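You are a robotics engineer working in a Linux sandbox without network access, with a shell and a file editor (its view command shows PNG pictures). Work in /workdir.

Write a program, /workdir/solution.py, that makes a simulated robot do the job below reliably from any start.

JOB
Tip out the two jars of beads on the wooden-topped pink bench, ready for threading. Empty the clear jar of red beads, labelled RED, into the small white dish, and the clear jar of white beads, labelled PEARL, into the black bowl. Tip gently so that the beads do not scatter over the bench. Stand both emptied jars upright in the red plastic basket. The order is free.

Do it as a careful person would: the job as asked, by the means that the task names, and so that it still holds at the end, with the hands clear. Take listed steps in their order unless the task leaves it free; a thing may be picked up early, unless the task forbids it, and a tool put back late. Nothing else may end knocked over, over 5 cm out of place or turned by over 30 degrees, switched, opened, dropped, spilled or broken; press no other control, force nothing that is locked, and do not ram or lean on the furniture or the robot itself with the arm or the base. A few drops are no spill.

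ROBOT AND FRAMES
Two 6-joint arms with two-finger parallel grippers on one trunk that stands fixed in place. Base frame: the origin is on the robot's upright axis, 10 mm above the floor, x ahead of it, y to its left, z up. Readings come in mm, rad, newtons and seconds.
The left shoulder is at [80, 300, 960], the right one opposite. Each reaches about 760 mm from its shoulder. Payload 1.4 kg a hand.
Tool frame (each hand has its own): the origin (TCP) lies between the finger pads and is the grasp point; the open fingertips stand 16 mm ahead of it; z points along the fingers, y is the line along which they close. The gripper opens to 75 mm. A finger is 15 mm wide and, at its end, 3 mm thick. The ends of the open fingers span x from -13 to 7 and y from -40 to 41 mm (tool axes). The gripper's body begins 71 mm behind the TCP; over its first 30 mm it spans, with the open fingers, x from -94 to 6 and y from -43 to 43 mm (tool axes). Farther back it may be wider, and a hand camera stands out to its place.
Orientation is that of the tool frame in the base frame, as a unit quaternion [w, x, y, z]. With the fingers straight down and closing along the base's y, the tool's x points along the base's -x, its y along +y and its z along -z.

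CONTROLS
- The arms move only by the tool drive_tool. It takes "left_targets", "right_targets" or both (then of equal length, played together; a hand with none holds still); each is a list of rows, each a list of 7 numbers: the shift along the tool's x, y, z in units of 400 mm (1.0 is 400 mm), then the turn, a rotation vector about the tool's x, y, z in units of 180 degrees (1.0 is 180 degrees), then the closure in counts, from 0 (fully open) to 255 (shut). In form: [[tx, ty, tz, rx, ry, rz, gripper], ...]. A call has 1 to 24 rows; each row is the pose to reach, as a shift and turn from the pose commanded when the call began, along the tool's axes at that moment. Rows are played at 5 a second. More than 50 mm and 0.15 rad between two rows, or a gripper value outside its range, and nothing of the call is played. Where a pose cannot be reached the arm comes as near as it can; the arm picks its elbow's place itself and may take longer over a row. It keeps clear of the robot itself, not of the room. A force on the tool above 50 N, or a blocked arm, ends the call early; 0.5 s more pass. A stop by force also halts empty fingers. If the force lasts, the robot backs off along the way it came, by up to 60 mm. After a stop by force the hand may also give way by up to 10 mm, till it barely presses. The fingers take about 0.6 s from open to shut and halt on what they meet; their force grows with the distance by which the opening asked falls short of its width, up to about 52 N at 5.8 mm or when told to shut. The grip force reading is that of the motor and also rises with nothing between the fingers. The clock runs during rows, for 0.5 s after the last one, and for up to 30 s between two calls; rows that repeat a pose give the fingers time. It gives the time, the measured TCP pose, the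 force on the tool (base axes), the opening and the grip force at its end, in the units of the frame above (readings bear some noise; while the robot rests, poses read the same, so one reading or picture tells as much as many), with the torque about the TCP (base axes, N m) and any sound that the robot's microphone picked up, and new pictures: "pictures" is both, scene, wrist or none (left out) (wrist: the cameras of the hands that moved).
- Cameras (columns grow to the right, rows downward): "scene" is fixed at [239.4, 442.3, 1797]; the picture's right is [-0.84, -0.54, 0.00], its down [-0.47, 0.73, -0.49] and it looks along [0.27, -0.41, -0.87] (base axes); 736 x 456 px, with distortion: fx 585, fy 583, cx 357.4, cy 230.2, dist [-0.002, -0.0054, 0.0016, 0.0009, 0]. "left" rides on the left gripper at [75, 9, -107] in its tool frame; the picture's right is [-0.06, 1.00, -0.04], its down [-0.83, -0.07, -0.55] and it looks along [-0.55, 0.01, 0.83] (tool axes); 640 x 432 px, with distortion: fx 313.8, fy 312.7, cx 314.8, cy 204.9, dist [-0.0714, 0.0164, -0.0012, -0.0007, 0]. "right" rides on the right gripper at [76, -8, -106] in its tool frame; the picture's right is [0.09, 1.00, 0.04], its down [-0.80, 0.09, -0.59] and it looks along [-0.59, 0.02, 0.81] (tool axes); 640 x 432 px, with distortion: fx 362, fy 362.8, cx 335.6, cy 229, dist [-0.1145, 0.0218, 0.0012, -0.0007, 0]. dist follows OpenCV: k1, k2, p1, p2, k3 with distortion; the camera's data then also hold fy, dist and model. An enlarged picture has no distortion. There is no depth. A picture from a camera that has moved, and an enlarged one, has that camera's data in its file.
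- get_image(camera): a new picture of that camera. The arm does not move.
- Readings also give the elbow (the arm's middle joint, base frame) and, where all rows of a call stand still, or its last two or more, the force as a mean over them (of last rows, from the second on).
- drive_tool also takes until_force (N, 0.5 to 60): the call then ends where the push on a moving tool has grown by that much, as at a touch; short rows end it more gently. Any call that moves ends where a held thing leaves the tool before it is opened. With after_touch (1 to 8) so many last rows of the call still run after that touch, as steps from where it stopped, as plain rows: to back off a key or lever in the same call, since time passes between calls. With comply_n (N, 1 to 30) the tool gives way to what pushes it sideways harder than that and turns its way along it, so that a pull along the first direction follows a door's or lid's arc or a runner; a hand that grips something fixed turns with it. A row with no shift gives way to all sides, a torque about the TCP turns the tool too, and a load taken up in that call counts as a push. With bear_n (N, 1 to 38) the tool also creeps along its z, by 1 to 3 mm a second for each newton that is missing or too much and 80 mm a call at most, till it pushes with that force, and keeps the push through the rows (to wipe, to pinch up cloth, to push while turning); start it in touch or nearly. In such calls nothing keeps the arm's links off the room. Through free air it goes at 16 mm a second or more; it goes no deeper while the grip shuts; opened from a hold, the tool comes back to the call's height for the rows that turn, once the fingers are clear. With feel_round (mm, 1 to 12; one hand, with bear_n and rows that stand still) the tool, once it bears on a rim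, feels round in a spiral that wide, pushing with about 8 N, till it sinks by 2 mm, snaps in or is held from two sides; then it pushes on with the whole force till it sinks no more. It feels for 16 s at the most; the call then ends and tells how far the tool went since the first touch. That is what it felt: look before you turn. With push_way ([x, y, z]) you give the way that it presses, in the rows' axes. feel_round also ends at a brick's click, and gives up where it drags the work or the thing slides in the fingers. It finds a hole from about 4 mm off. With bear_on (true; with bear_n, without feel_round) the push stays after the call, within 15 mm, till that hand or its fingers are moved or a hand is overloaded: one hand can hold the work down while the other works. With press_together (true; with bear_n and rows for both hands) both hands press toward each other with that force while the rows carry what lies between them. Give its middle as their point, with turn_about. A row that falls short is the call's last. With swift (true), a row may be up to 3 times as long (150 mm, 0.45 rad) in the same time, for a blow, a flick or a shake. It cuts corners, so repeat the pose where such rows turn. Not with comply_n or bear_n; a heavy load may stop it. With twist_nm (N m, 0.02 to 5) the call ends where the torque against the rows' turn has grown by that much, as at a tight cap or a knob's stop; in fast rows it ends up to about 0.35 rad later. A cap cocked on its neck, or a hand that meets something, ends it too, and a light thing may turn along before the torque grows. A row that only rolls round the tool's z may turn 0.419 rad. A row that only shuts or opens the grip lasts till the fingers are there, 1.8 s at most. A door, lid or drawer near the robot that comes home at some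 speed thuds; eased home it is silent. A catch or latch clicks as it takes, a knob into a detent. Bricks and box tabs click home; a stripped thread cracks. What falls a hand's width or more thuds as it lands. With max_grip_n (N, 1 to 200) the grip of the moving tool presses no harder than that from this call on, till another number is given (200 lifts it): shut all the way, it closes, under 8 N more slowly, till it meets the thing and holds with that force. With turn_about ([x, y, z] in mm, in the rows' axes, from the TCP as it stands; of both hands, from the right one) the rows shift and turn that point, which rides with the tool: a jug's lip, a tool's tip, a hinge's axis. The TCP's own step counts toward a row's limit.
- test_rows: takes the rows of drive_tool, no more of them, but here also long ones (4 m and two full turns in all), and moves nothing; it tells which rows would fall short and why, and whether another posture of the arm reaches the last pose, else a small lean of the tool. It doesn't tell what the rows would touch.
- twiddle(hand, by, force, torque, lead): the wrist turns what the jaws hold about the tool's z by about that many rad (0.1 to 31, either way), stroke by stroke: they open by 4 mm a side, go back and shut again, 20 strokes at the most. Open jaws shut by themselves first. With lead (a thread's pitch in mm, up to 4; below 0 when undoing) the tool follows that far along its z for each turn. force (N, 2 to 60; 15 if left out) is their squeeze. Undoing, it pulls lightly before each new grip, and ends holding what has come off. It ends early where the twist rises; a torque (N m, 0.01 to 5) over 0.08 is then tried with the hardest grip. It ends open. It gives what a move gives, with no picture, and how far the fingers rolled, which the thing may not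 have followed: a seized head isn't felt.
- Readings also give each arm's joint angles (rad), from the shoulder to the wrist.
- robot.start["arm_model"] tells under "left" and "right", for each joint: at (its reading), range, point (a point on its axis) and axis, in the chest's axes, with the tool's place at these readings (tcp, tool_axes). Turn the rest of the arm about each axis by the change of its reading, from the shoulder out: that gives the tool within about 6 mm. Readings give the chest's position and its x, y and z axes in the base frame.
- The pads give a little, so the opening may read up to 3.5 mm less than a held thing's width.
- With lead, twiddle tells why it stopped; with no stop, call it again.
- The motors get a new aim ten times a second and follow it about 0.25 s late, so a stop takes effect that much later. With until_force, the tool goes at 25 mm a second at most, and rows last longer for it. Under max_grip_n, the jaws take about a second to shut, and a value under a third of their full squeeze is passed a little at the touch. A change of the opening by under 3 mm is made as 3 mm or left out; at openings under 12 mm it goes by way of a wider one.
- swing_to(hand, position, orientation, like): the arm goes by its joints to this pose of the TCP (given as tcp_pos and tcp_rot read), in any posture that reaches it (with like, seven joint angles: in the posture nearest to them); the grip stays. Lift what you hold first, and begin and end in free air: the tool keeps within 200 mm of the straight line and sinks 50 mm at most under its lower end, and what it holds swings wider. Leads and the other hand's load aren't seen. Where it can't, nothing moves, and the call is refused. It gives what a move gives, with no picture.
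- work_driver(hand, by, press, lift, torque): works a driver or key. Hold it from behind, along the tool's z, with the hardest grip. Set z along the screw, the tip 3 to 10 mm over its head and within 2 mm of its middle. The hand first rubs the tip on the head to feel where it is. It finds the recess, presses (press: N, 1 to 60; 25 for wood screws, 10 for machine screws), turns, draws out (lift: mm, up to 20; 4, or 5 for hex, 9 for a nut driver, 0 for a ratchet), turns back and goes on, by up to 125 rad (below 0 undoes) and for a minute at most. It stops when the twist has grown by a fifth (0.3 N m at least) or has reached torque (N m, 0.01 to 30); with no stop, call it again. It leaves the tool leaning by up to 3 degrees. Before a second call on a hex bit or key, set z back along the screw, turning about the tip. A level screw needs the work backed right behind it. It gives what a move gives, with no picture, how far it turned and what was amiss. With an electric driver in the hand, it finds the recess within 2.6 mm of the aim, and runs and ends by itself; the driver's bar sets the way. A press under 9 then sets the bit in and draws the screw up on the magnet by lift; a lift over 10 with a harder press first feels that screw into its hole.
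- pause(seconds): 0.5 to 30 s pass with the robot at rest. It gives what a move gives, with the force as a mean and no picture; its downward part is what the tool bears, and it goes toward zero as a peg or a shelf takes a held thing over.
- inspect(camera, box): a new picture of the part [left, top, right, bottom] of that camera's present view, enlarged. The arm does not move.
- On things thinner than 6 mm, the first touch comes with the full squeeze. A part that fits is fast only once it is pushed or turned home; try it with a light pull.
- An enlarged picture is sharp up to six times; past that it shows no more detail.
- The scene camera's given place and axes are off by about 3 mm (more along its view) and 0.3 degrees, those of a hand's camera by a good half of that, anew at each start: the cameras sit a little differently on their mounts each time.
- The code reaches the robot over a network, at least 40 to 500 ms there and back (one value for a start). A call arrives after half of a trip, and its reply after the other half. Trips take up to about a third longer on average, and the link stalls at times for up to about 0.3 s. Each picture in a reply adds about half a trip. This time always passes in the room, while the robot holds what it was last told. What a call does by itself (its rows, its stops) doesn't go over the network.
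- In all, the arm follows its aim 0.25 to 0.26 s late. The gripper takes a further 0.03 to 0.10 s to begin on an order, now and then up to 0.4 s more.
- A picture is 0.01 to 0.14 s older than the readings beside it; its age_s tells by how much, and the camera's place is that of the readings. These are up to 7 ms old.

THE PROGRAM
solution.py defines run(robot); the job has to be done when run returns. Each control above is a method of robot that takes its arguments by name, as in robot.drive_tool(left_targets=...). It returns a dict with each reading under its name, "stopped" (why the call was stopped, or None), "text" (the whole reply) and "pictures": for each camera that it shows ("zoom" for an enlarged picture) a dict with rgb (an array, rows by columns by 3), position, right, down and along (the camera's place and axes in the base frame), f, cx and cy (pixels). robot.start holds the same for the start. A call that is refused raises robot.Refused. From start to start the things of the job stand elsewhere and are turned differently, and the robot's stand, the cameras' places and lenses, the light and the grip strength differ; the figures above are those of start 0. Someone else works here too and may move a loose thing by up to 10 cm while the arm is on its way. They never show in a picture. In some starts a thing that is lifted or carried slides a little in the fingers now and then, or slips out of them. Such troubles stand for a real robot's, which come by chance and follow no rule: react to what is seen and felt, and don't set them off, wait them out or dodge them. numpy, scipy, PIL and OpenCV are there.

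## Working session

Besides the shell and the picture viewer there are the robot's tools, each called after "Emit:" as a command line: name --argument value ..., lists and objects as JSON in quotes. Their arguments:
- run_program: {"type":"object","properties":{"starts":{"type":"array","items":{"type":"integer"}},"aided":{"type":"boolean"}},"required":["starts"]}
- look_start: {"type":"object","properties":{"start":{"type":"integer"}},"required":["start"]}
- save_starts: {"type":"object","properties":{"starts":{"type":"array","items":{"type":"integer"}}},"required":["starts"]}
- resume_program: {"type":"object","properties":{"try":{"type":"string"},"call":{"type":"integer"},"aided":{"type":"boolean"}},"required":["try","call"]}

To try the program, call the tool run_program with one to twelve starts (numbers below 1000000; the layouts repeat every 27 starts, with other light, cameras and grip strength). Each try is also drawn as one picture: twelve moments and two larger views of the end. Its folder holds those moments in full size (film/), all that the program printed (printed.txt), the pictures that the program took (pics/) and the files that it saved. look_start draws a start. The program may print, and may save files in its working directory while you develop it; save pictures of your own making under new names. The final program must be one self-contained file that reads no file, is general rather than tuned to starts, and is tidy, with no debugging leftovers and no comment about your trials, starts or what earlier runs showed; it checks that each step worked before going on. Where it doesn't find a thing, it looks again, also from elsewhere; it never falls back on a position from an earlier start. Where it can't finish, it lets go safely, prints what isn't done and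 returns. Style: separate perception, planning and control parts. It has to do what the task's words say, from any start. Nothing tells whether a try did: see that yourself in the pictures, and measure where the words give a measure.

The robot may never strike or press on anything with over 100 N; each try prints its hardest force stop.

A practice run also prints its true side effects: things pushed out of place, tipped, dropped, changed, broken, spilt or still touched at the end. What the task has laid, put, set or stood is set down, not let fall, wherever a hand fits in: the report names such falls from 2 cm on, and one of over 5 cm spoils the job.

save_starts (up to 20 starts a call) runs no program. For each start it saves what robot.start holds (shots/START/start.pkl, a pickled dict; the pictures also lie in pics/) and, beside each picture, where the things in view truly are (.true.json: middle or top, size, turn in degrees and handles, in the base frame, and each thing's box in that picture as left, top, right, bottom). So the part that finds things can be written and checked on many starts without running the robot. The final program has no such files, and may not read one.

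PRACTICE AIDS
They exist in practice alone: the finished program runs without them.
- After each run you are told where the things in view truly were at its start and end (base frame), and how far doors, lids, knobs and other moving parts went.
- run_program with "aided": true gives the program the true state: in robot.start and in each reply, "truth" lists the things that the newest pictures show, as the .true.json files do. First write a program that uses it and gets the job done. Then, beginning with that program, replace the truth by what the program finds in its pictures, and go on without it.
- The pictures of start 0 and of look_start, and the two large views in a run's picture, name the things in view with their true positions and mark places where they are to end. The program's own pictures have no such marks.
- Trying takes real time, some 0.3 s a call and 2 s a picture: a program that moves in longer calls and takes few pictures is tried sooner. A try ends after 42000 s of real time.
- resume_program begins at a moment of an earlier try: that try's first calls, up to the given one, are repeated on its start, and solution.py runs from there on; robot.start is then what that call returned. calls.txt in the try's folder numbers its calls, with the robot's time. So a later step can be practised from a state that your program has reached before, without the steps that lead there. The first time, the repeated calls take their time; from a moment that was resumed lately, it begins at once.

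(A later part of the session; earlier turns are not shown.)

```bash
cd /workdir && cat parts/e_job.py parts/d_control.py
```

```text
# ----------------------------------------------------------------------- job

class Outdated(StepFailed):
    """Things are no longer as they were when the step was planned."""


class Job:
    """Surveys the bench, then takes each jar through its steps."""

    def __init__(self, robot):
        self.robot = robot
        self.arms = {hand: Arm(robot, hand) for hand in HANDS}
        self.models = [arm.model for arm in self.arms.values()]
        self.scene_error = Estimate(np.zeros(6), [0.3 * DEG] * 3 + [3, 3, 5])
        self.survey = Survey()
        self.room = Room.unseen(self.models)
        self.arm = None                 # the arm that is out of its rest
        self.held = self.grasp = None   # the jar in its hand, and the tool's pose in that jar's frame
        self.workers = []               # the models of the arms near enough to the work
        self.vessels = {}               # for each jar still to be stowed, where its beads are still to go

    # Looking

    @property
    def standing(self):
        return [thing for thing in self.survey.things if thing is not self.held]

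    def _without_arms(self, view, arms):
        for arm in arms:
            centres, radii = arm.model.spheres(arm.posture, NOTHING)
            view.hide(centres, radii + 6)
        return view

    def scene_view(self):
        picture = self.robot.get_image(camera="scene")["pictures"]["scene"]
        picture['state'] = [a.posture for a in self.arms.values()], self.scene_error.value.copy()  #dbg
        return self._without_arms(SceneView(picture, self.scene_error), self.arms.values())

    def hand_view(self):
        return self._without_arms(self.arm.look(), [arm for arm in self.arms.values() if arm is not self.arm])

    def look_around(self):
        """Check that the things still stand where they stood, and the jar sits as it sat; gives the hand's view."""
        views = [self.scene_view(), self.hand_view()]
        snap(self, views)  #dbg
        moved = self.survey.recheck(views, self.standing)
        if moved:
            self.room = Room.surveyed(self.models, self.survey.bench, self.survey.things)
            raise Outdated(f"the {moved[0].name} has been moved")
        return views[1]

    def survey_bench(self):
        for arm in self.arms.values():
            self.rise(arm)
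        self.survey.glance(self.scene_view())
        self.workers = [model for model in self.models if norm((self.survey.middle - model.origin)[:2]) < 800]
        for seed in range(3):
            for model in self.workers:
                self.use(model.hand)
                lookouts = plan_lookouts(Space(model, [self.room]), self.hand_view(), self.survey.middle,
                                         13 - 3 * len(self.workers), seed)
                for posture in lookouts:
                    self.arm.follow(self.route(posture), 33)
                    self.survey.views.append(self.hand_view())
            try:
                self.survey.measure()
                break
            except StepFailed:
                if seed == 2:
                    raise
        self.room = Room.surveyed(self.models, self.survey.bench, self.survey.things)
        self.vessels = dict(zip(self.survey.jars, (self.survey.dish, self.survey.bowl)))

    # Moving

    def rise(self, arm):
        """Lift a hand straight up from where it starts, and fold the arm."""
        start = arm.tool
        outward = rot(2, bearing(start[:3, 3] - arm.model.origin))
        half = pose(outward @ rot(1, 172 * DEG), np.r_[start[:2, 3], 990])
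        high = pose(outward @ rot(1, 140 * DEG), np.r_[start[:2, 3], 1110])
        path = arm.model.solve(np.r_[straight(start, half), straight(half, high)])
        arm.follow(np.r_[path, Router(Space(arm.model, [self.room]), path[-1], REST).path()], 33)

    def use(self, hand):
        """Make this hand, or none, the one at work; the other one goes to its rest."""
        if self.arm and self.arm.hand != hand:
            self.arm.follow(self.route(REST), 33)
        self.arm = self.arms.get(hand)

    def route(self, goal):
        obstacles = [self.room] + (self.standing if self.survey.bench else [])
        space = Space(self.arm.model, obstacles, self.held.spheres(self.grasp) if self.held else NOTHING)
        return Router(space, self.arm.posture, goal, self.grasp[2, :3] if self.held else None).path()

    def travel(self, tool):
        """Bring the tool to a pose, with a look around before the last stretch."""
        path = self.route(self.arm.model.solve(tool))
        path = np.concatenate([np.linspace(a, b, 20) for a, b in zip(path, path[1:])])
        far = np.flatnonzero(norm(self.arm.model.forward(path)[:, :3, 3] - tool[:3, 3]) > 110)
        if len(far):
            self.arm.follow(path[:far[-1] + 1])
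            self.look_around()
            path = path[far[-1]:]
        self.arm.follow(path, 15)
        self.arm.settle(tool)

    # Steps

    def pick(self, jar, step):
        arm = self.arm
        away, lift = Planner.BENCH_MOVES
        self.travel(step.target @ shifted(step.grasp, away))
        for share in (0.55, 0):
            view = self.look_around() if share else self.hand_view()
            before = jar.foot  #dbg
            Fit([jar.place]).run([Sighting(view, jar)], [6, 4, 3, 2, 1, 1])
            knuckle = (arm.tool @ [0, 0, -arm.model.tool[2], 1])[:3]
            stand = pose(rot(2, bearing(jar.foot - knuckle)), jar.foot)
            say('  servo', jar.foot - before, 'in tool', apply(inverse(arm.tool), jar.foot[None] + step.grasp[2, 3] * UP))  #dbg
            arm.move_straight(stand @ shifted(step.grasp, share * away), 6)
        arm.settle(stand @ step.grasp)
        snap(self, [self.hand_view()])  #dbg
        say('  at', (inverse(stand) @ arm.tool)[:3, 3], step.grasp[:3, 3])  #dbg
        arm.grip(25 if Planner.is_pinch(step.grasp) else 200)
        say('  grip', arm.opening)  #dbg
        if not -12 < arm.opening - 2 * jar.radius < 4:
            arm.release()
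            arm.move_straight(stand @ shifted(step.grasp, away), 8)
            raise StepFailed(f"the fingers missed the {jar.name}")
        seat = inverse(stand) @ arm.tool
        self.held, self.grasp = jar, side_grasp(np.arcsin(-seat[2, 2]), seat[2, 3], -seat[0, 3])
        arm.load = 2.3 if self.vessels[jar] else 0.4
        arm.move_straight(stand @ shifted(self.grasp, lift), 6)
        snap(self, [self.hand_view()])  #dbg

    def pour(self, jar, step):
        arm, vessel = self.arm, self.vessels[jar]
        tools = pour_poses(jar, vessel, *step.target, Planner.TILTS) @ self.grasp
        path = arm.model.solve(tools)
        self.travel(tools[0])
        self.look_around()
        arm.follow(path[:4], 12)
        arm.settle(tools[3])
        self.look_around()
        arm.follow(path[3:], 5)
        arm.load = 0.4
        self.robot.pause(seconds=1)
        snap(self, [self.scene_view(), self.hand_view()])  #dbg
        arm.follow(path[::-1], 15)
        snap(self, [self.scene_view(), self.hand_view()])  #dbg
        self.vessels[jar] = None

    def put_down(self, jar, step):
        arm = self.arm
        away, lift = Planner.BASKET_MOVES if step.action == "stow" else Planner.BENCH_MOVES
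        above = step.target @ shifted(self.grasp, lift)
        if Planner.is_pinch(self.grasp) and step.action != "stow":
            arm.move_straight(above, 6)
        else:
            self.travel(above)
            self.look_around()
        arm.move_straight(step.target @ shifted(self.grasp, 10 * UP), 8)
        arm.load = 0.0
        arm.move_straight(step.target @ shifted(self.grasp, -4 * UP), 3, learn=False)
        say('  down', (inverse(step.target) @ arm.tool - self.grasp)[:3, 3])  #dbg
        snap(self, [self.hand_view()])  #dbg
        stand = arm.tool @ inverse(self.grasp)
        arm.release()
        self.held = None
        jar.put(np.r_[stand[:3, 3], 0])
        jar.base = Estimate(step.target[2:3, 3], [0])
        arm.move_straight(shifted(arm.tool, rot(2, bearing(arm.tool[:3, 2])) @ away), 6)
        self.look_around()
        if step.action == "stow":
            del self.vessels[jar]

    def plan(self, jar):
        planner = Planner(self.workers, self.room, self.survey, jar, self.vessels[jar])
        return planner.next_step(self.arm.hand, self.grasp) if self.held else planner.next_step()

    def work(self):
        self.survey_bench()
        actions = {"pick": self.pick, "pour": self.pour, "set down": self.put_down, "stow": self.put_down}
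        for _ in range(14):
            if not self.vessels:
                break
            steps = {jar: self.plan(jar) for jar in ([self.held] if self.held else self.vessels)}
            jar = min(steps, key=lambda jar: steps[jar].risk)
            say('STEP', len(REC.log), jar.name, describe(steps[jar], self.arms[steps[jar].hand].model))  #dbg
            try:
                self.use(steps[jar].hand)
                actions[steps[jar].action](jar, steps[jar])
            except StepFailed as failure:
                say('FAILED', failure)  #dbg
        self.use(None)


def run(robot):
    Job(robot).work()

# ------------------------------------------------------------------- control

class Arm:
    """Drives one arm along paths of postures, making up for its friction and its give."""

    STIFFNESS = np.array([80.0, 80, 80, 40, 20, 20])  # N m per rad
    SWING_PLAY = 0.15 * DEG                           # of the first joint, to each side

    def __init__(self, robot, hand):
        self.robot, self.hand = robot, hand
        self.model = ArmModel(robot.start, hand)
        self.reply = robot.start
        self.command = self.model.tool_reading(robot.start)
        self.closure = 0
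        self.load = 0.0
        self.drag = np.zeros(6)  # -1 to 1: the way in which each joint last pushed against its friction
        self.trim = np.zeros(6)
        self.swing = self.angles[0]

    @property
    def angles(self):
        return self.model.motor_angles(self.reply[f"{self.hand}_joint angles"])

    @property
    def link_angles(self):
        """The motor angles with the play of the first joint taken up."""
        return np.r_[self.swing, self.angles[1:]]

    @property
    def posture(self):
        return self.link_angles + self.model.misreading(self.angles, self.load)

    @property
    def tool(self):
        return self.model.forward(self.posture)

    @property
    def opening(self):
        return self.reply[f"{self.hand}_opening"]

    def _take(self, reply):
        self.reply = reply
        self.swing = np.clip(self.swing, self.angles[0] - self.SWING_PLAY, self.angles[0] + self.SWING_PLAY)

    def _play(self, commands, **options):
        steps = inverse(self.command) @ commands
        rows = np.c_[steps[:, :3, 3] / 400, to_rotvec(steps[:, :3, :3]) / np.pi, np.full(len(steps), self.closure)]
        try:
            self._take(self.robot.drive_tool(**{f"{self.hand}_targets": rows.tolist()}, **options))
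        except self.robot.Refused as refusal:
            self._regain_command()
            raise StepFailed(f"the {self.hand} arm refused a move: {refusal}") from refusal
        self.command = commands[-1]
        if self.reply["stopped"] or "out of reach" in self.reply["text"]:
            reason = self.reply["stopped"] or "a pose was out of reach"
            say('STOP', self.reply["text"])  #dbg
            self._regain_command()
            raise StepFailed(f"the {self.hand} arm stopped: {reason}")

    def _regain_command(self):
        """After an interrupted call, make the commanded pose a known one again."""
        self.command = self.model.tool_reading(self.reply)
        self.drag, self.trim = np.zeros(6), np.zeros(6)
        try:
            self._take(self.robot.swing_to(hand=self.hand, position=self.reply[f"{self.hand}_tcp_pos"],
                                           orientation=self.reply[f"{self.hand}_tcp_rot"]))
        except self.robot.Refused:
            pass

    def _commands(self, angles):
        """Tool poses to command so that the motors come to these angles."""
        own, loaded = self.model.weight_torque(angles), self.model.weight_torque(angles, self.load)
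        friction = ([4, 2, 2, 6, 7, 5] + np.abs(loaded) * [0, 1.2, 1.2, 0, 0, 0]) / 1000
        drags = []
        for step in np.diff(np.r_[[self.angles], angles], axis=0):
            self.drag = np.clip(self.drag + step / 0.005, -1, 1)
            drags.append(self.drag)
        aims = angles + friction * drags - (loaded - own) / self.STIFFNESS + self.trim
        return self.model.nominal(np.clip(aims, self.model.low + 0.01, self.model.high - 0.01))

    def _learn(self, wanted):
        """Trim the commands by the part of the joints' lag that shows at the tool."""
        jacobian = self.model.jacobian(wanted) * np.c_[[1, 1, 1, 200, 200, 200]]
        effect = jacobian.T @ jacobian
        lag = np.linalg.solve(effect + 40 ** 2 * np.eye(6), effect @ (wanted - self.angles))
        self.trim = np.clip(0.95 * self.trim + 0.5 * lag, -0.03, 0.03)

    def _run(self, postures, learn):
        angles = postures - self.model.misreading(postures, self.load)
        angles[:, 0] += np.clip(np.diff(np.r_[self.swing, angles[:, 0]]) * 20, -self.SWING_PLAY, self.SWING_PLAY)
        self._play(self._commands(angles))
        if learn:
            self._learn(angles[-1])
        self.reply['want'] = (postures[-1], self.posture, self.trim, self.drag, self.load)  #dbg

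    def follow(self, path, pace=25.0, learn=True):
        """Move through the postures, by about `pace` mm a row, easing in and out."""
        path = np.r_[[self.posture], np.reshape(path, (-1, 6))]
        path = np.concatenate([np.linspace(a, b, 12) for a, b in zip(path, path[1:])])
        tools = self.model.nominal(path)
        moves = inverse(tools[:-1]) @ tools[1:]
        way = np.r_[0, np.cumsum(np.maximum(norm(moves[:, :3, 3]), 300 * norm(to_rotvec(moves[:, :3, :3]))))]
        count = int(way[-1] / pace) + 2
        strides = np.r_[0.5, np.ones(count - 2), 0.5]
        stations = np.cumsum(strides) * way[-1] / strides.sum()
        rows = stack(*(np.interp(stations, way, joint) for joint in path.T))
        for part in np.array_split(rows, -(-count // 20)):
            self._run(part, learn)

    def move_straight(self, tool, pace=12.0, learn=True):
        path = self.model.solve(straight(self.tool, tool))[1:]
        if self.model.leeway(path[-1]) < -0.1:
            raise StepFailed(f"the {self.hand} hand cannot reach its aim")
        self.follow(path, pace, learn)

    def settle(self, tool, tolerance=3.0, tries=3):
        """Nudge the tool until it rests within the tolerance of the pose."""
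        for _ in range(tries):
            if norm(self.tool[:3, 3] - tool[:3, 3]) <= tolerance:
                break
            self.move_straight(tool)

    def lower(self, tool, extra=16.0):
        """Lower the tool until what it holds stands on something, at most `extra` mm beyond the pose."""
        heights = [np.inf, np.inf]
        for height in np.arange(12, -extra - 1, -4):
            self.move_straight(shifted(tool, height * UP), 6, learn=False)
            heights.append(self.tool[2, 3])
            if heights[-3] - heights[-1] < 3:
                break
        say('  lower', np.round(heights[2:] - tool[2, 3], 1))  #dbg
        self.load, self.drag, self.trim = 0.0, np.zeros(6), np.zeros(6)
        self._play(self._commands(np.array([self.angles] * 2)))

    def grip(self, newtons):
        self.closure = 255
        self._play(np.array([self.command] * 7), max_grip_n=newtons)

    def release(self):
        self.closure = 0
        self._play(np.array([self.command] * 4))

    def look(self):
        picture = self.robot.get_image(camera=self.hand)["pictures"][self.hand]
        return HandView(picture, self.model, self.angles, self.link_angles, self.load)
```

```bash
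cd /workdir && cat parts/b2_things.py parts/b3_fit.py parts/b5_survey.py
```

```text
# ---------------------------------------------------------- perception: things

class Thing:
    """A thing of the job. It stands on a level base, and its frame is at the middle of its foot."""

    HEADINGS = [0.0]

    def __init__(self, name, colour, base, size, size_spread):
        self.name, self.colour, self.base = name, colour, base
        self.place = Estimate(np.zeros(3), [30, 30, 0.2])  # x, y, heading
        self.size = Estimate(size, size_spread)
        self.raised = 0.0

    @property
    def estimates(self):
        return [self.base, self.place, self.size]

    @property
    def foot(self):
        return np.r_[self.place.value[:2], self.base.value + self.raised]

    @property
    def pose(self):
        return pose(rot(2, self.place.value[2]), self.foot)

    @property
    def height(self):
        return self.size.value[2]

    def silhouette(self, view):
        """The pixels of the view that the thing covers, and a little more."""
        rim = self.outline(np.array([1e3, 0, 0]))[0]
        pixels = view.project(apply(self.pose, np.r_[rim, rim * [1, 1, 0]]))
        mask = cv2.fillPoly(np.zeros_like(view.clear), [cv2.convexHull(np.int32(pixels.round()))], 1)
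        return cv2.dilate(mask, np.ones((7, 7)))

    def colour_match(self, views, poses):
        """For each pose, how far the thing's colour shows within it and not around it."""
        shares = []
        for probes in self.probes():
            points, hits, seen = apply(poses, probes), 0, 0
            for view in views:
                pixels = view.project(points)
                clear = sample(view.clear, pixels)
                hits += (sample(view.colours[self.colour], pixels) * clear).mean(-1)
                seen += clear.mean(-1)
            shares.append(hits / np.maximum(seen, 0.4 + 0.25 * len(views)))
        return shares[0] - 0.5 * shares[1]

    def edge_match(self, views, poses, crisp=False):
        """For each pose, how far the thing's outline runs along edges."""
        hits, seen = 0, 0
        for view in views:
            points, directions = self.outline(apply(inverse(poses), view.eye[None])[..., 0, :])
            pixels = view.project(apply(poses, points))
            x, y = np.moveaxis(unit(view.project(apply(poses, points + directions)) - pixels), -1, 0)
            clear = sample(view.clear, pixels)
            edges = sample(view.crisp_edges if crisp else view.edges, pixels)
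            hits += ((edges * stack(x * x - y * y, 2 * x * y)).sum(-1) * clear).mean(-1)
            seen += clear.mean(-1)
        return hits / np.maximum(seen, 0.4 + 0.25 * len(views))

    def match(self, views, poses):
        return self.edge_match(views, poses) * ramp(self.colour_match(views, poses), 0, 0.7)

    def best_of(self, views, places, jitter, favour=0.0):
        """Refine the likeliest of the places (x, y, z, heading); gives the best match and its place."""
        def poses():
            return pose(rot(2, places[:, 3]), places[:, :3])

        places = np.c_[places, np.zeros(len(places)) + favour]
        places = places[np.argsort(-self.colour_match(views, poses()))[:500]]
        random = np.random.default_rng(0)
        jitter = np.r_[jitter, 0]
        for copies, keep in ((3, 100), (6, 30), (10, 10), (15, 1)):
            places = np.repeat(places, copies, 0) + random.uniform(-1, 1, (copies * len(places), 5)) * jitter
            scores = self.match(views, poses()) + places[:, 4]
            places, jitter = places[np.argsort(-scores)[:keep]], 0.55 * jitter
        return scores.max(), places[0, :4]

    def search(self, views, middle, reach, others=(), rise=0.0):
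        """The best match and its place around `middle`, apart from the other things."""
        step = self.size.value[0] / 4
        offsets = np.arange(-reach, reach, step)
        places = grid(offsets, offsets, [0], self.HEADINGS).reshape(-1, 4)
        places = places[norm(places[:, :2]) <= reach] + np.r_[middle[:2], self.base.value, 0]
        for other in others:
            places = places[other.footprint(places[:, :3]) > 20]
        jitter = [step, step, rise, 0.4 * (len(self.HEADINGS) > 1)]
        return self.best_of(views, places, jitter, -norm(places[:, :2] - middle[:2]) / 5000)

    def put(self, place):
        self.place.value[:] = self.place.mean[:] = place[[0, 1, 3]]


class Round(Thing):
    """An open cup. Its size is its radius at the rim, how much less that is at the foot, and its height."""

    WALL = 1.8

    @property
    def radius(self):
        return self.size.value[0]

    def _face(self, eyes, rim, insets, floor, sides):
        """Points of one face's edges, and the edges' directions: along the rim, the foot and the two sides.

        `rim` holds angles from the side that faces the eye, and `insets` how far the points lie within the wall.
        """
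        radius, taper, height = self.size.value
        heights = np.r_[np.full(len(rim), height), np.full(10, floor), np.tile(np.linspace(6, height - 4, sides), 2)]
        level_radius = radius - taper * (1 - eyes[..., None, 2] / height)
        half = np.arccos(np.minimum(level_radius / norm(eyes[..., None, :2]), 1))
        angles = bearing(eyes)[..., None] + np.r_[rim, np.zeros(10 + 2 * sides)]
        angles = angles + half * np.r_[0 * rim, np.linspace(-0.9, 0.9, 10), np.repeat([-1, 1], sides)]
        outward = level(angles)
        radii = radius - taper * (1 - heights / height) - insets
        on_side = np.arange(len(heights))[:, None] >= len(rim) + 10
        directions = np.where(on_side, UP + taper / height * outward, level(angles + np.pi / 2))
        return radii[:, None] * outward + heights[:, None] * UP, directions

    def outline(self, eyes):
        """Points of the edges that show from the eyes, and the edges' directions, in the thing's frame."""
        rim = np.arange(32) * np.pi / 16
        return self._face(eyes, rim, self.WALL * np.r_[ramp(np.cos(rim), 0.1, 0.5), np.zeros(30)], 0, 10)

    def probes(self):
        """Points within the thing and points around it."""
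        within = np.r_[circle(0.7 * self.radius, 0.6 * self.height, 7), circle(0.2 * self.radius, 25, 3)]
        return within, circle(self.radius + 30, self.height / 2, 8)

    def footprint(self, points):
        """Horizontal distance from the thing's side, below zero within it."""
        return norm((points - self.foot)[..., :2]) - self.radius

    def distance(self, points):
        return corner_distance(self.footprint(points), points[..., 2] - self.foot[2] - self.height)


class Jar(Round):
    """A clear cup, whose floor shows through its wall."""

    FLOOR = 4.0

    def outline(self, eyes):
        return self._face(eyes, np.arange(32) * np.pi / 16, self.WALL / 3, self.FLOOR, 10)

    def spheres(self, grasp):
        """Spheres (x, y, z, radius) that cover the jar, in the frame of a tool that holds it so."""
        centres = np.r_[circle(self.radius - 16, 14, 6), circle(self.radius - 16, self.height - 14, 6),
                        [UP * self.height / 2]]
        return np.c_[apply(inverse(grasp), centres), [20] * 12 + [self.radius + 5]]


def side_grasp(pitch, height, short):
    """The tool's pose in the jar's frame: pitched down, at a height, and short of the jar's axis."""
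    return pose(rot(1, np.pi / 2 + pitch), stack(-short, 0, height))


def grasp_numbers(grasp):
    """The pitch, height and shortfall of a grasp."""
    return np.array([np.arcsin(-grasp[2, 2]), grasp[2, 3], -grasp[0, 3]])


class NearJar(Jar):
    """A jar so near to a hand's camera that both faces of its wall show."""

    def __init__(self, jar, view):
        super().__init__(jar.name, jar.colour, jar.base, jar.size.value, np.zeros(3))
        self.view = view

    def outline(self, eyes):
        outer = self._face(eyes, np.linspace(-1.3, 1.3, 14), 0, 1, 20)
        inner = self._face(eyes, np.arange(36) * np.pi / 18, self.WALL, self.FLOOR, 20)
        return np.concatenate([outer, inner], -2)

    def _best(self, poses_of, expected, spread):
        """The numbers near the expected ones whose pose fits the picture best, and how well it does."""
        random = np.random.default_rng(0)
        tries = np.zeros((1, len(expected)))
        for copies, jitter, keep in ((2000, 1, 80), (15, 0.3, 30), (20, 0.15, 15), (30, 0.08, 8), (40, 0.04, 1)):
            tries = np.repeat(tries, copies, 0)
            tries += random.normal(0, jitter, tries.shape) * random.uniform(0.2, 1.3, (len(tries), 1))
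            scores = self.edge_match([self.view], poses_of(expected + tries * spread), crisp=True)
            best = np.argsort(0.025 * np.log1p(norm(tries) ** 2) - scores)[:keep]
            tries = tries[best]
        return expected + tries[0] * spread, scores[best[0]]

    def standing(self, foot, spread):
        """Where the upright jar stands, and how well that fits."""
        return self._best(lambda feet: pose(np.eye(3), feet), foot, spread)

    def held(self, grasp):
        """How the jar sits in the fingers, where it can slide and pivot, and how well that fits."""
        def poses_of(seats):
            askew = pose(rot(0, seats[:, 3]), stack(0, seats[:, 4], 0))
            return self.view.tool @ askew @ inverse(side_grasp(*seats[:, :3].T))

        seat, score = self._best(poses_of, np.r_[grasp_numbers(grasp), 0, 0], np.array([6 * DEG, 7, 7, DEG, 2]))
        return side_grasp(*seat[:3]), score


class Basket(Thing):
    """An open box. Its size is half its width, half its length, and its height."""

    HEADINGS = np.arange(0, np.pi, 0.35)
    FLOOR = 4.0

    def outline(self, eyes):
        """Points of the rim and its directions, in the basket's frame."""
        turns = np.repeat(np.arange(4) * np.pi / 2, 16)
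        directions = level(turns + np.pi / 2)
        along = np.tile(np.linspace(-0.92, 0.92, 16), 4)[:, None]
        return (level(turns) + along * directions + UP) * self.size.value, directions

    def probes(self):
        rim = self.outline(None)[0][::5]
        return rim * [0.8, 0.85, 0.3], rim * [1.5, 1.35, 0.5]

    def footprint(self, points):
        local = np.abs((points - self.foot) @ self.pose[:3, :3]) - self.size.value
        return corner_distance(local[..., 0], local[..., 1])

    def distance(self, points):
        return corner_distance(np.abs(self.footprint(points) + 3) - 3, points[..., 2] - self.foot[2] - self.height)


# --------------------------------------------------------- perception: fitting

class Fit:
    """Robust least squares over some estimates, from what the pictures show."""

    def __init__(self, estimates):
        self.estimates = list(dict.fromkeys(estimates))
        ends = np.cumsum([len(estimate.value) for estimate in self.estimates])
        self.columns = {e: np.arange(end - len(e.value), end) for e, end in zip(self.estimates, ends)}
        self.count = ends[-1]
        self.view_slopes = {}

    def slope(self, function, estimates):
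        """The change of the function's value with each fitted number, in units of its spread."""
        here = function()
        slope = np.zeros(here.shape + (self.count,))
        for estimate in estimates:
            for k, column in enumerate(self.columns.get(estimate, ())):
                estimate.value[k] += 1e-3 * estimate.spread[k]
                slope[..., column] = 1e3 * (function() - here)
                estimate.value[k] -= 1e-3 * estimate.spread[k]
        return slope

    def through_view(self, view, rays, by_ray, by_eye):
        """Slopes of misfits, given their change with the view's rays and with its eye."""
        by_pose = np.concatenate([by_ray[:, :, None] * rays[:, None], by_eye[:, :, None]], 2)
        return by_pose.reshape(-1, 12) @ self.view_slopes[view]

    def run(self, evidence, tolerances):
        """One step for each tolerance (px), beyond which a misfit counts less and less."""
        views = {view for item in evidence for view in item.views}
        for tolerance in tolerances:
            self.view_slopes = {view: self.slope(view.locate, view.estimates)[:3].reshape(12, -1) for view in views}
            matrix = np.eye(self.count)
            pull = np.concatenate([(e.mean - e.value) / np.maximum(e.spread, 1e-9) for e in self.estimates])
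            for item in evidence:
                misfits, slopes, weights = item.misfits(self, tolerance)
                weights = weights / (tolerance ** 2 + misfits ** 2) / (1 + (misfits / 4 / tolerance) ** 2)
                matrix += slopes.T * weights @ slopes
                pull -= slopes.T * weights @ misfits
            step = np.linalg.solve(matrix, pull)
            for estimate, columns in self.columns.items():
                estimate.value += estimate.spread * step[columns]
            for view in views:
                view.pose = view.locate()


class Pairing:
    """Spots that two views both show: their rays have to meet."""

    def __init__(self, views, rays):
        self.views, self.rays = views, rays

    @classmethod
    def among(cls, views):
        sift, spots, pairings = cv2.SIFT_create(1500, contrastThreshold=0.015, enable_precise_upscale=True), {}, []
        for view in views:
            points, traits = sift.detectAndCompute(cv2.cvtColor(view.rgb, cv2.COLOR_RGB2GRAY), np.uint8(view.clear))
            if len(points) > 10:
                spots[view] = view.rays(cv2.KeyPoint_convert(points)), np.sqrt(traits / traits.sum(1, keepdims=True))
        for first, second in combinations(spots, 2):
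            unlike = 1.0001 - spots[first][1] @ spots[second][1].T
            match = unlike.argmin(1)
            best, next_best = np.partition(unlike, 1, axis=1)[:, :2].T
            sure = (best < 0.56 * next_best) & (unlike.argmin(0)[match] == np.arange(len(match)))
            if sure.any():
                pairings.append(cls((first, second), (spots[first][0][sure], spots[second][0][match[sure]])))
        return pairings

    def misfits(self, fit, tolerance):
        first, second = self.views
        a, b = (rays @ view.pose[:3, :3].T for view, rays in zip(self.views, self.rays))
        span = norm(second.eye - first.eye)
        line = (second.eye - first.eye) / span
        by_a, by_b, normals = np.cross(b, line), np.cross(line, a), np.cross(a, b)
        skew = normals @ line
        by_line = (normals - skew[:, None] * line) / span
        slopes = (fit.through_view(first, self.rays[0], by_a, -by_line)
                  + fit.through_view(second, self.rays[1], by_b, by_line))
        scale = min(first.focus[0], second.focus[0]) / np.hypot(norm(by_a), norm(by_b))
        return skew * scale, slopes * scale[:, None], min(1, (40 / len(a)) ** 0.5)


class Sighting:
    """A thing in a view: its outline has to lie on edges of the picture."""

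    def __init__(self, view, thing):
        self.view, self.views, self.thing = view, [view], thing

    def _outline(self):
        frame = self.thing.pose
        points, directions = self.thing.outline((self.view.eye - frame[:3, 3]) @ frame[:3, :3])
        return np.array([apply(frame, points), directions @ frame[:3, :3].T])

    def _edges(self, reach):
        """For each point of the outline the likeliest edge within the reach (px), its offset and its clarity."""
        view = self.view
        points, directions = self._outline()
        pixels = view.project(points)
        along = unit(view.project(points + directions) - pixels)
        across = along[:, ::-1] * [1, -1]
        offsets = np.arange(-reach - 1, reach + 1.1, 0.25)
        strips = pixels[:, None] + across[:, None] * offsets[:, None]
        profiles = 1 + np.mean([sample(view.smooth, strips + shift * along[:, None]) for shift in (-1.5, 0, 1.5)], 0)
        strengths = norm((profiles[:, 8:] - profiles[:, :-8]) / profiles.mean(1, keepdims=True) @ TO_TINT * CONTRAST)
        strengths = ndimage.gaussian_filter1d(strengths, 1.5, axis=1)
        strengths, offsets = strengths[:, 1:-1] * (np.diff(np.sign(np.diff(strengths))) < 0), offsets[5:-5]
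        best = (np.sqrt(strengths) * np.exp(-(offsets / reach) ** 2)).argmax(1)
        clarity = ramp(strengths[np.arange(len(best)), best], 0.03, 0.12)
        shown = sample(view.clear, pixels) > 0.99
        return pixels + across * offsets[best, None], offsets[best], clarity * shown, shown

    def misfits(self, fit, tolerance):
        view = self.view
        points, directions = self._outline()
        pixels, _, clarity, _ = self._edges(1.5 + 2.5 * tolerance)
        rays = view.rays(pixels)
        normals = view.focus[0] * unit(np.cross(points - view.eye, directions))
        by_eye = normals / norm(points - view.eye)[:, None]
        slopes = fit.through_view(view, rays, normals, by_eye)
        slopes -= fit.slope(lambda: (self._outline()[0] * by_eye).sum(1), self.thing.estimates)
        return (rays @ view.pose[:3, :3].T * normals).sum(1), slopes, 0.3 * clarity


class Survey:
    """What is known of the bench and the things on it."""

    def __init__(self):
        self.top = Estimate([850.0], [15])  # the height of a workbench, until it is measured
        self.bowl = Round("black bowl", "black", self.top, [49, 5.5, 55], [2, 2, 1.5])
        self.dish = Round("white dish", "white", self.top, [45, 5.5, 40], [2, 2, 1.5])
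        self.basket = Basket("red basket", "red", self.top, [85, 130, 60], [6, 9, 3])
        self.jars = [Jar("jar", "milky", self.top, [36, 3.6, 100], [0.7, 0.7, 1.5]) for _ in range(2)]
        self.things = [self.bowl, self.dish, self.basket, *self.jars]
        self.views = []
        self.bench = None

    @property
    def middle(self):
        return np.mean([thing.foot for thing in self.things], 0)

    def glance(self, view):
        """Place the things roughly from the scene camera alone, to know where to look."""
        self.views.append(view)
        self.bowl.put(self.bowl.search([view], np.array([300.0, 0]), 900, rise=15)[1])
        for count, thing in enumerate(self.things[1:], 1):
            thing.put(thing.search([view], self.bowl.foot, 520, self.things[:count])[1])

    def measure(self):
        """Calibrate the cameras and the arms against all views, and find the things in them."""
        cameras = [estimate for view in self.views for estimate in view.estimates]
        evidence = Pairing.among(self.views)
        Fit(cameras).run(evidence, [30, 20, 12, 8, 5, 3, 2, 1.5, 1, 0.7, 0.5])
        middle = self.middle
        for count, thing in enumerate(self.things):
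            match, place = thing.search(self.views, middle, 500, self.things[:count], rise=3 if count else 25)
            say(thing.name, round(match, 2), place)  #dbg
            if match < 0.25:
                raise StepFailed(f"no {thing.name} was found")
            thing.put(place)
            if count == 0:
                self.top.value[:] = place[2]
            evidence += [Sighting(view, thing) for view in self.views]
            if thing is self.dish:
                Fit(cameras + [self.top, self.bowl.place, self.dish.place]).run(evidence, [5, 4, 3, 2, 1.5, 1])
        Fit(self.basket.estimates[1:]).run([Sighting(view, self.basket) for view in self.views], [6, 5, 4, 3, 2])
        shapes = [estimate for thing in self.things for estimate in thing.estimates]
        Fit(cameras + shapes).run(evidence, [2, 1.5, 1, 0.7, 0.5, 0.5])
        self.bench = Bench(self.views, self.things)
        self.jars.sort(key=self._redness, reverse=True)
        self.jars[0].name, self.jars[1].name = "RED jar", "PEARL jar"
        say([(t.name, t.foot, t.size.value) for t in self.things], [self._redness(j) for j in self.jars])  #dbg

    def _redness(self, jar):
        beads = jar.foot + np.r_[circle(24, 12, 12), circle(24, 25, 12)]
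        tints = [sample(view.tint, view.project(beads))[:, 0] for view in self.views
                 if sample(view.clear, view.project(beads)).min() > 0.99]
        return np.median(np.percentile(tints, 70, axis=1))

    def find_again(self, thing, views, reach, others):
        """Look for a thing within the reach of where it was last; tells whether it was found."""
        others = [other for other in others if other is not thing and {type(thing), type(other)} != {Jar, Basket}]
        match, place = thing.search(views, thing.foot, reach, others)
        say('  again', thing.name, round(match, 2), place[:2] - thing.foot[:2])  #dbg
        if match < 0.3:
            return False
        contents = {jar: inverse(thing.pose) @ jar.pose for jar in self.jars
                    if thing is self.basket and self.in_basket(jar)}
        place[3] -= np.pi * round((place[3] - thing.place.value[2]) / np.pi)
        self.stand(thing, place)
        Fit([thing.place]).run([Sighting(view, thing) for view in views], [3, 2, 1.5, 1, 1])
        for jar, seat in contents.items():
            self.stand(jar, thing.pose @ seat[:, 3] * [1, 1, 1, 0])
        return True

    def stand(self, thing, place):
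        thing.put(place)
        thing.raised = self.basket.FLOOR if thing in self.jars and self.in_basket(thing) else 0.0

    def in_basket(self, jar):
        return self.basket.footprint(jar.foot) < -jar.radius / 2


class Watch:
    """Notices from the scene camera that something has left its place: bare wood shows where it stood."""

    def __init__(self, view, survey):
        self.view = view
        bench, cells = survey.bench, survey.bench.cells
        near = np.min([thing.footprint(cells) for thing in survey.things], 0) < 200
        pixels = view.project(cells[near & (bench.inset(cells) > 10) & (bench.back.depth(cells) > 10)])
        watched = cv2.fillPoly(np.zeros_like(view.clear), [cv2.convexHull(np.int32(pixels))], 1)
        watched *= cv2.erode(view.clear, np.ones((25, 25)))
        self.wood = np.median(view.tint[watched * view.colours["wood"] > 0.5], 0)
        self.covered = watched * norm((view.tint - self.wood)[..., :2]) > 0.22

    def forget(self, thing):
        self.covered &= cv2.dilate(thing.silhouette(self.view), np.ones((9, 9))) == 0

    def bared(self, view):
        """The pixels that have become bare wood."""
        bare = (norm((view.tint - self.wood)[..., :2]) < 0.13) & (norm((view.tint - self.view.tint)[..., :2]) > 0.2)
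        return ndimage.binary_opening(bare & self.covered & (view.clear > 0), np.ones((3, 3)))
```

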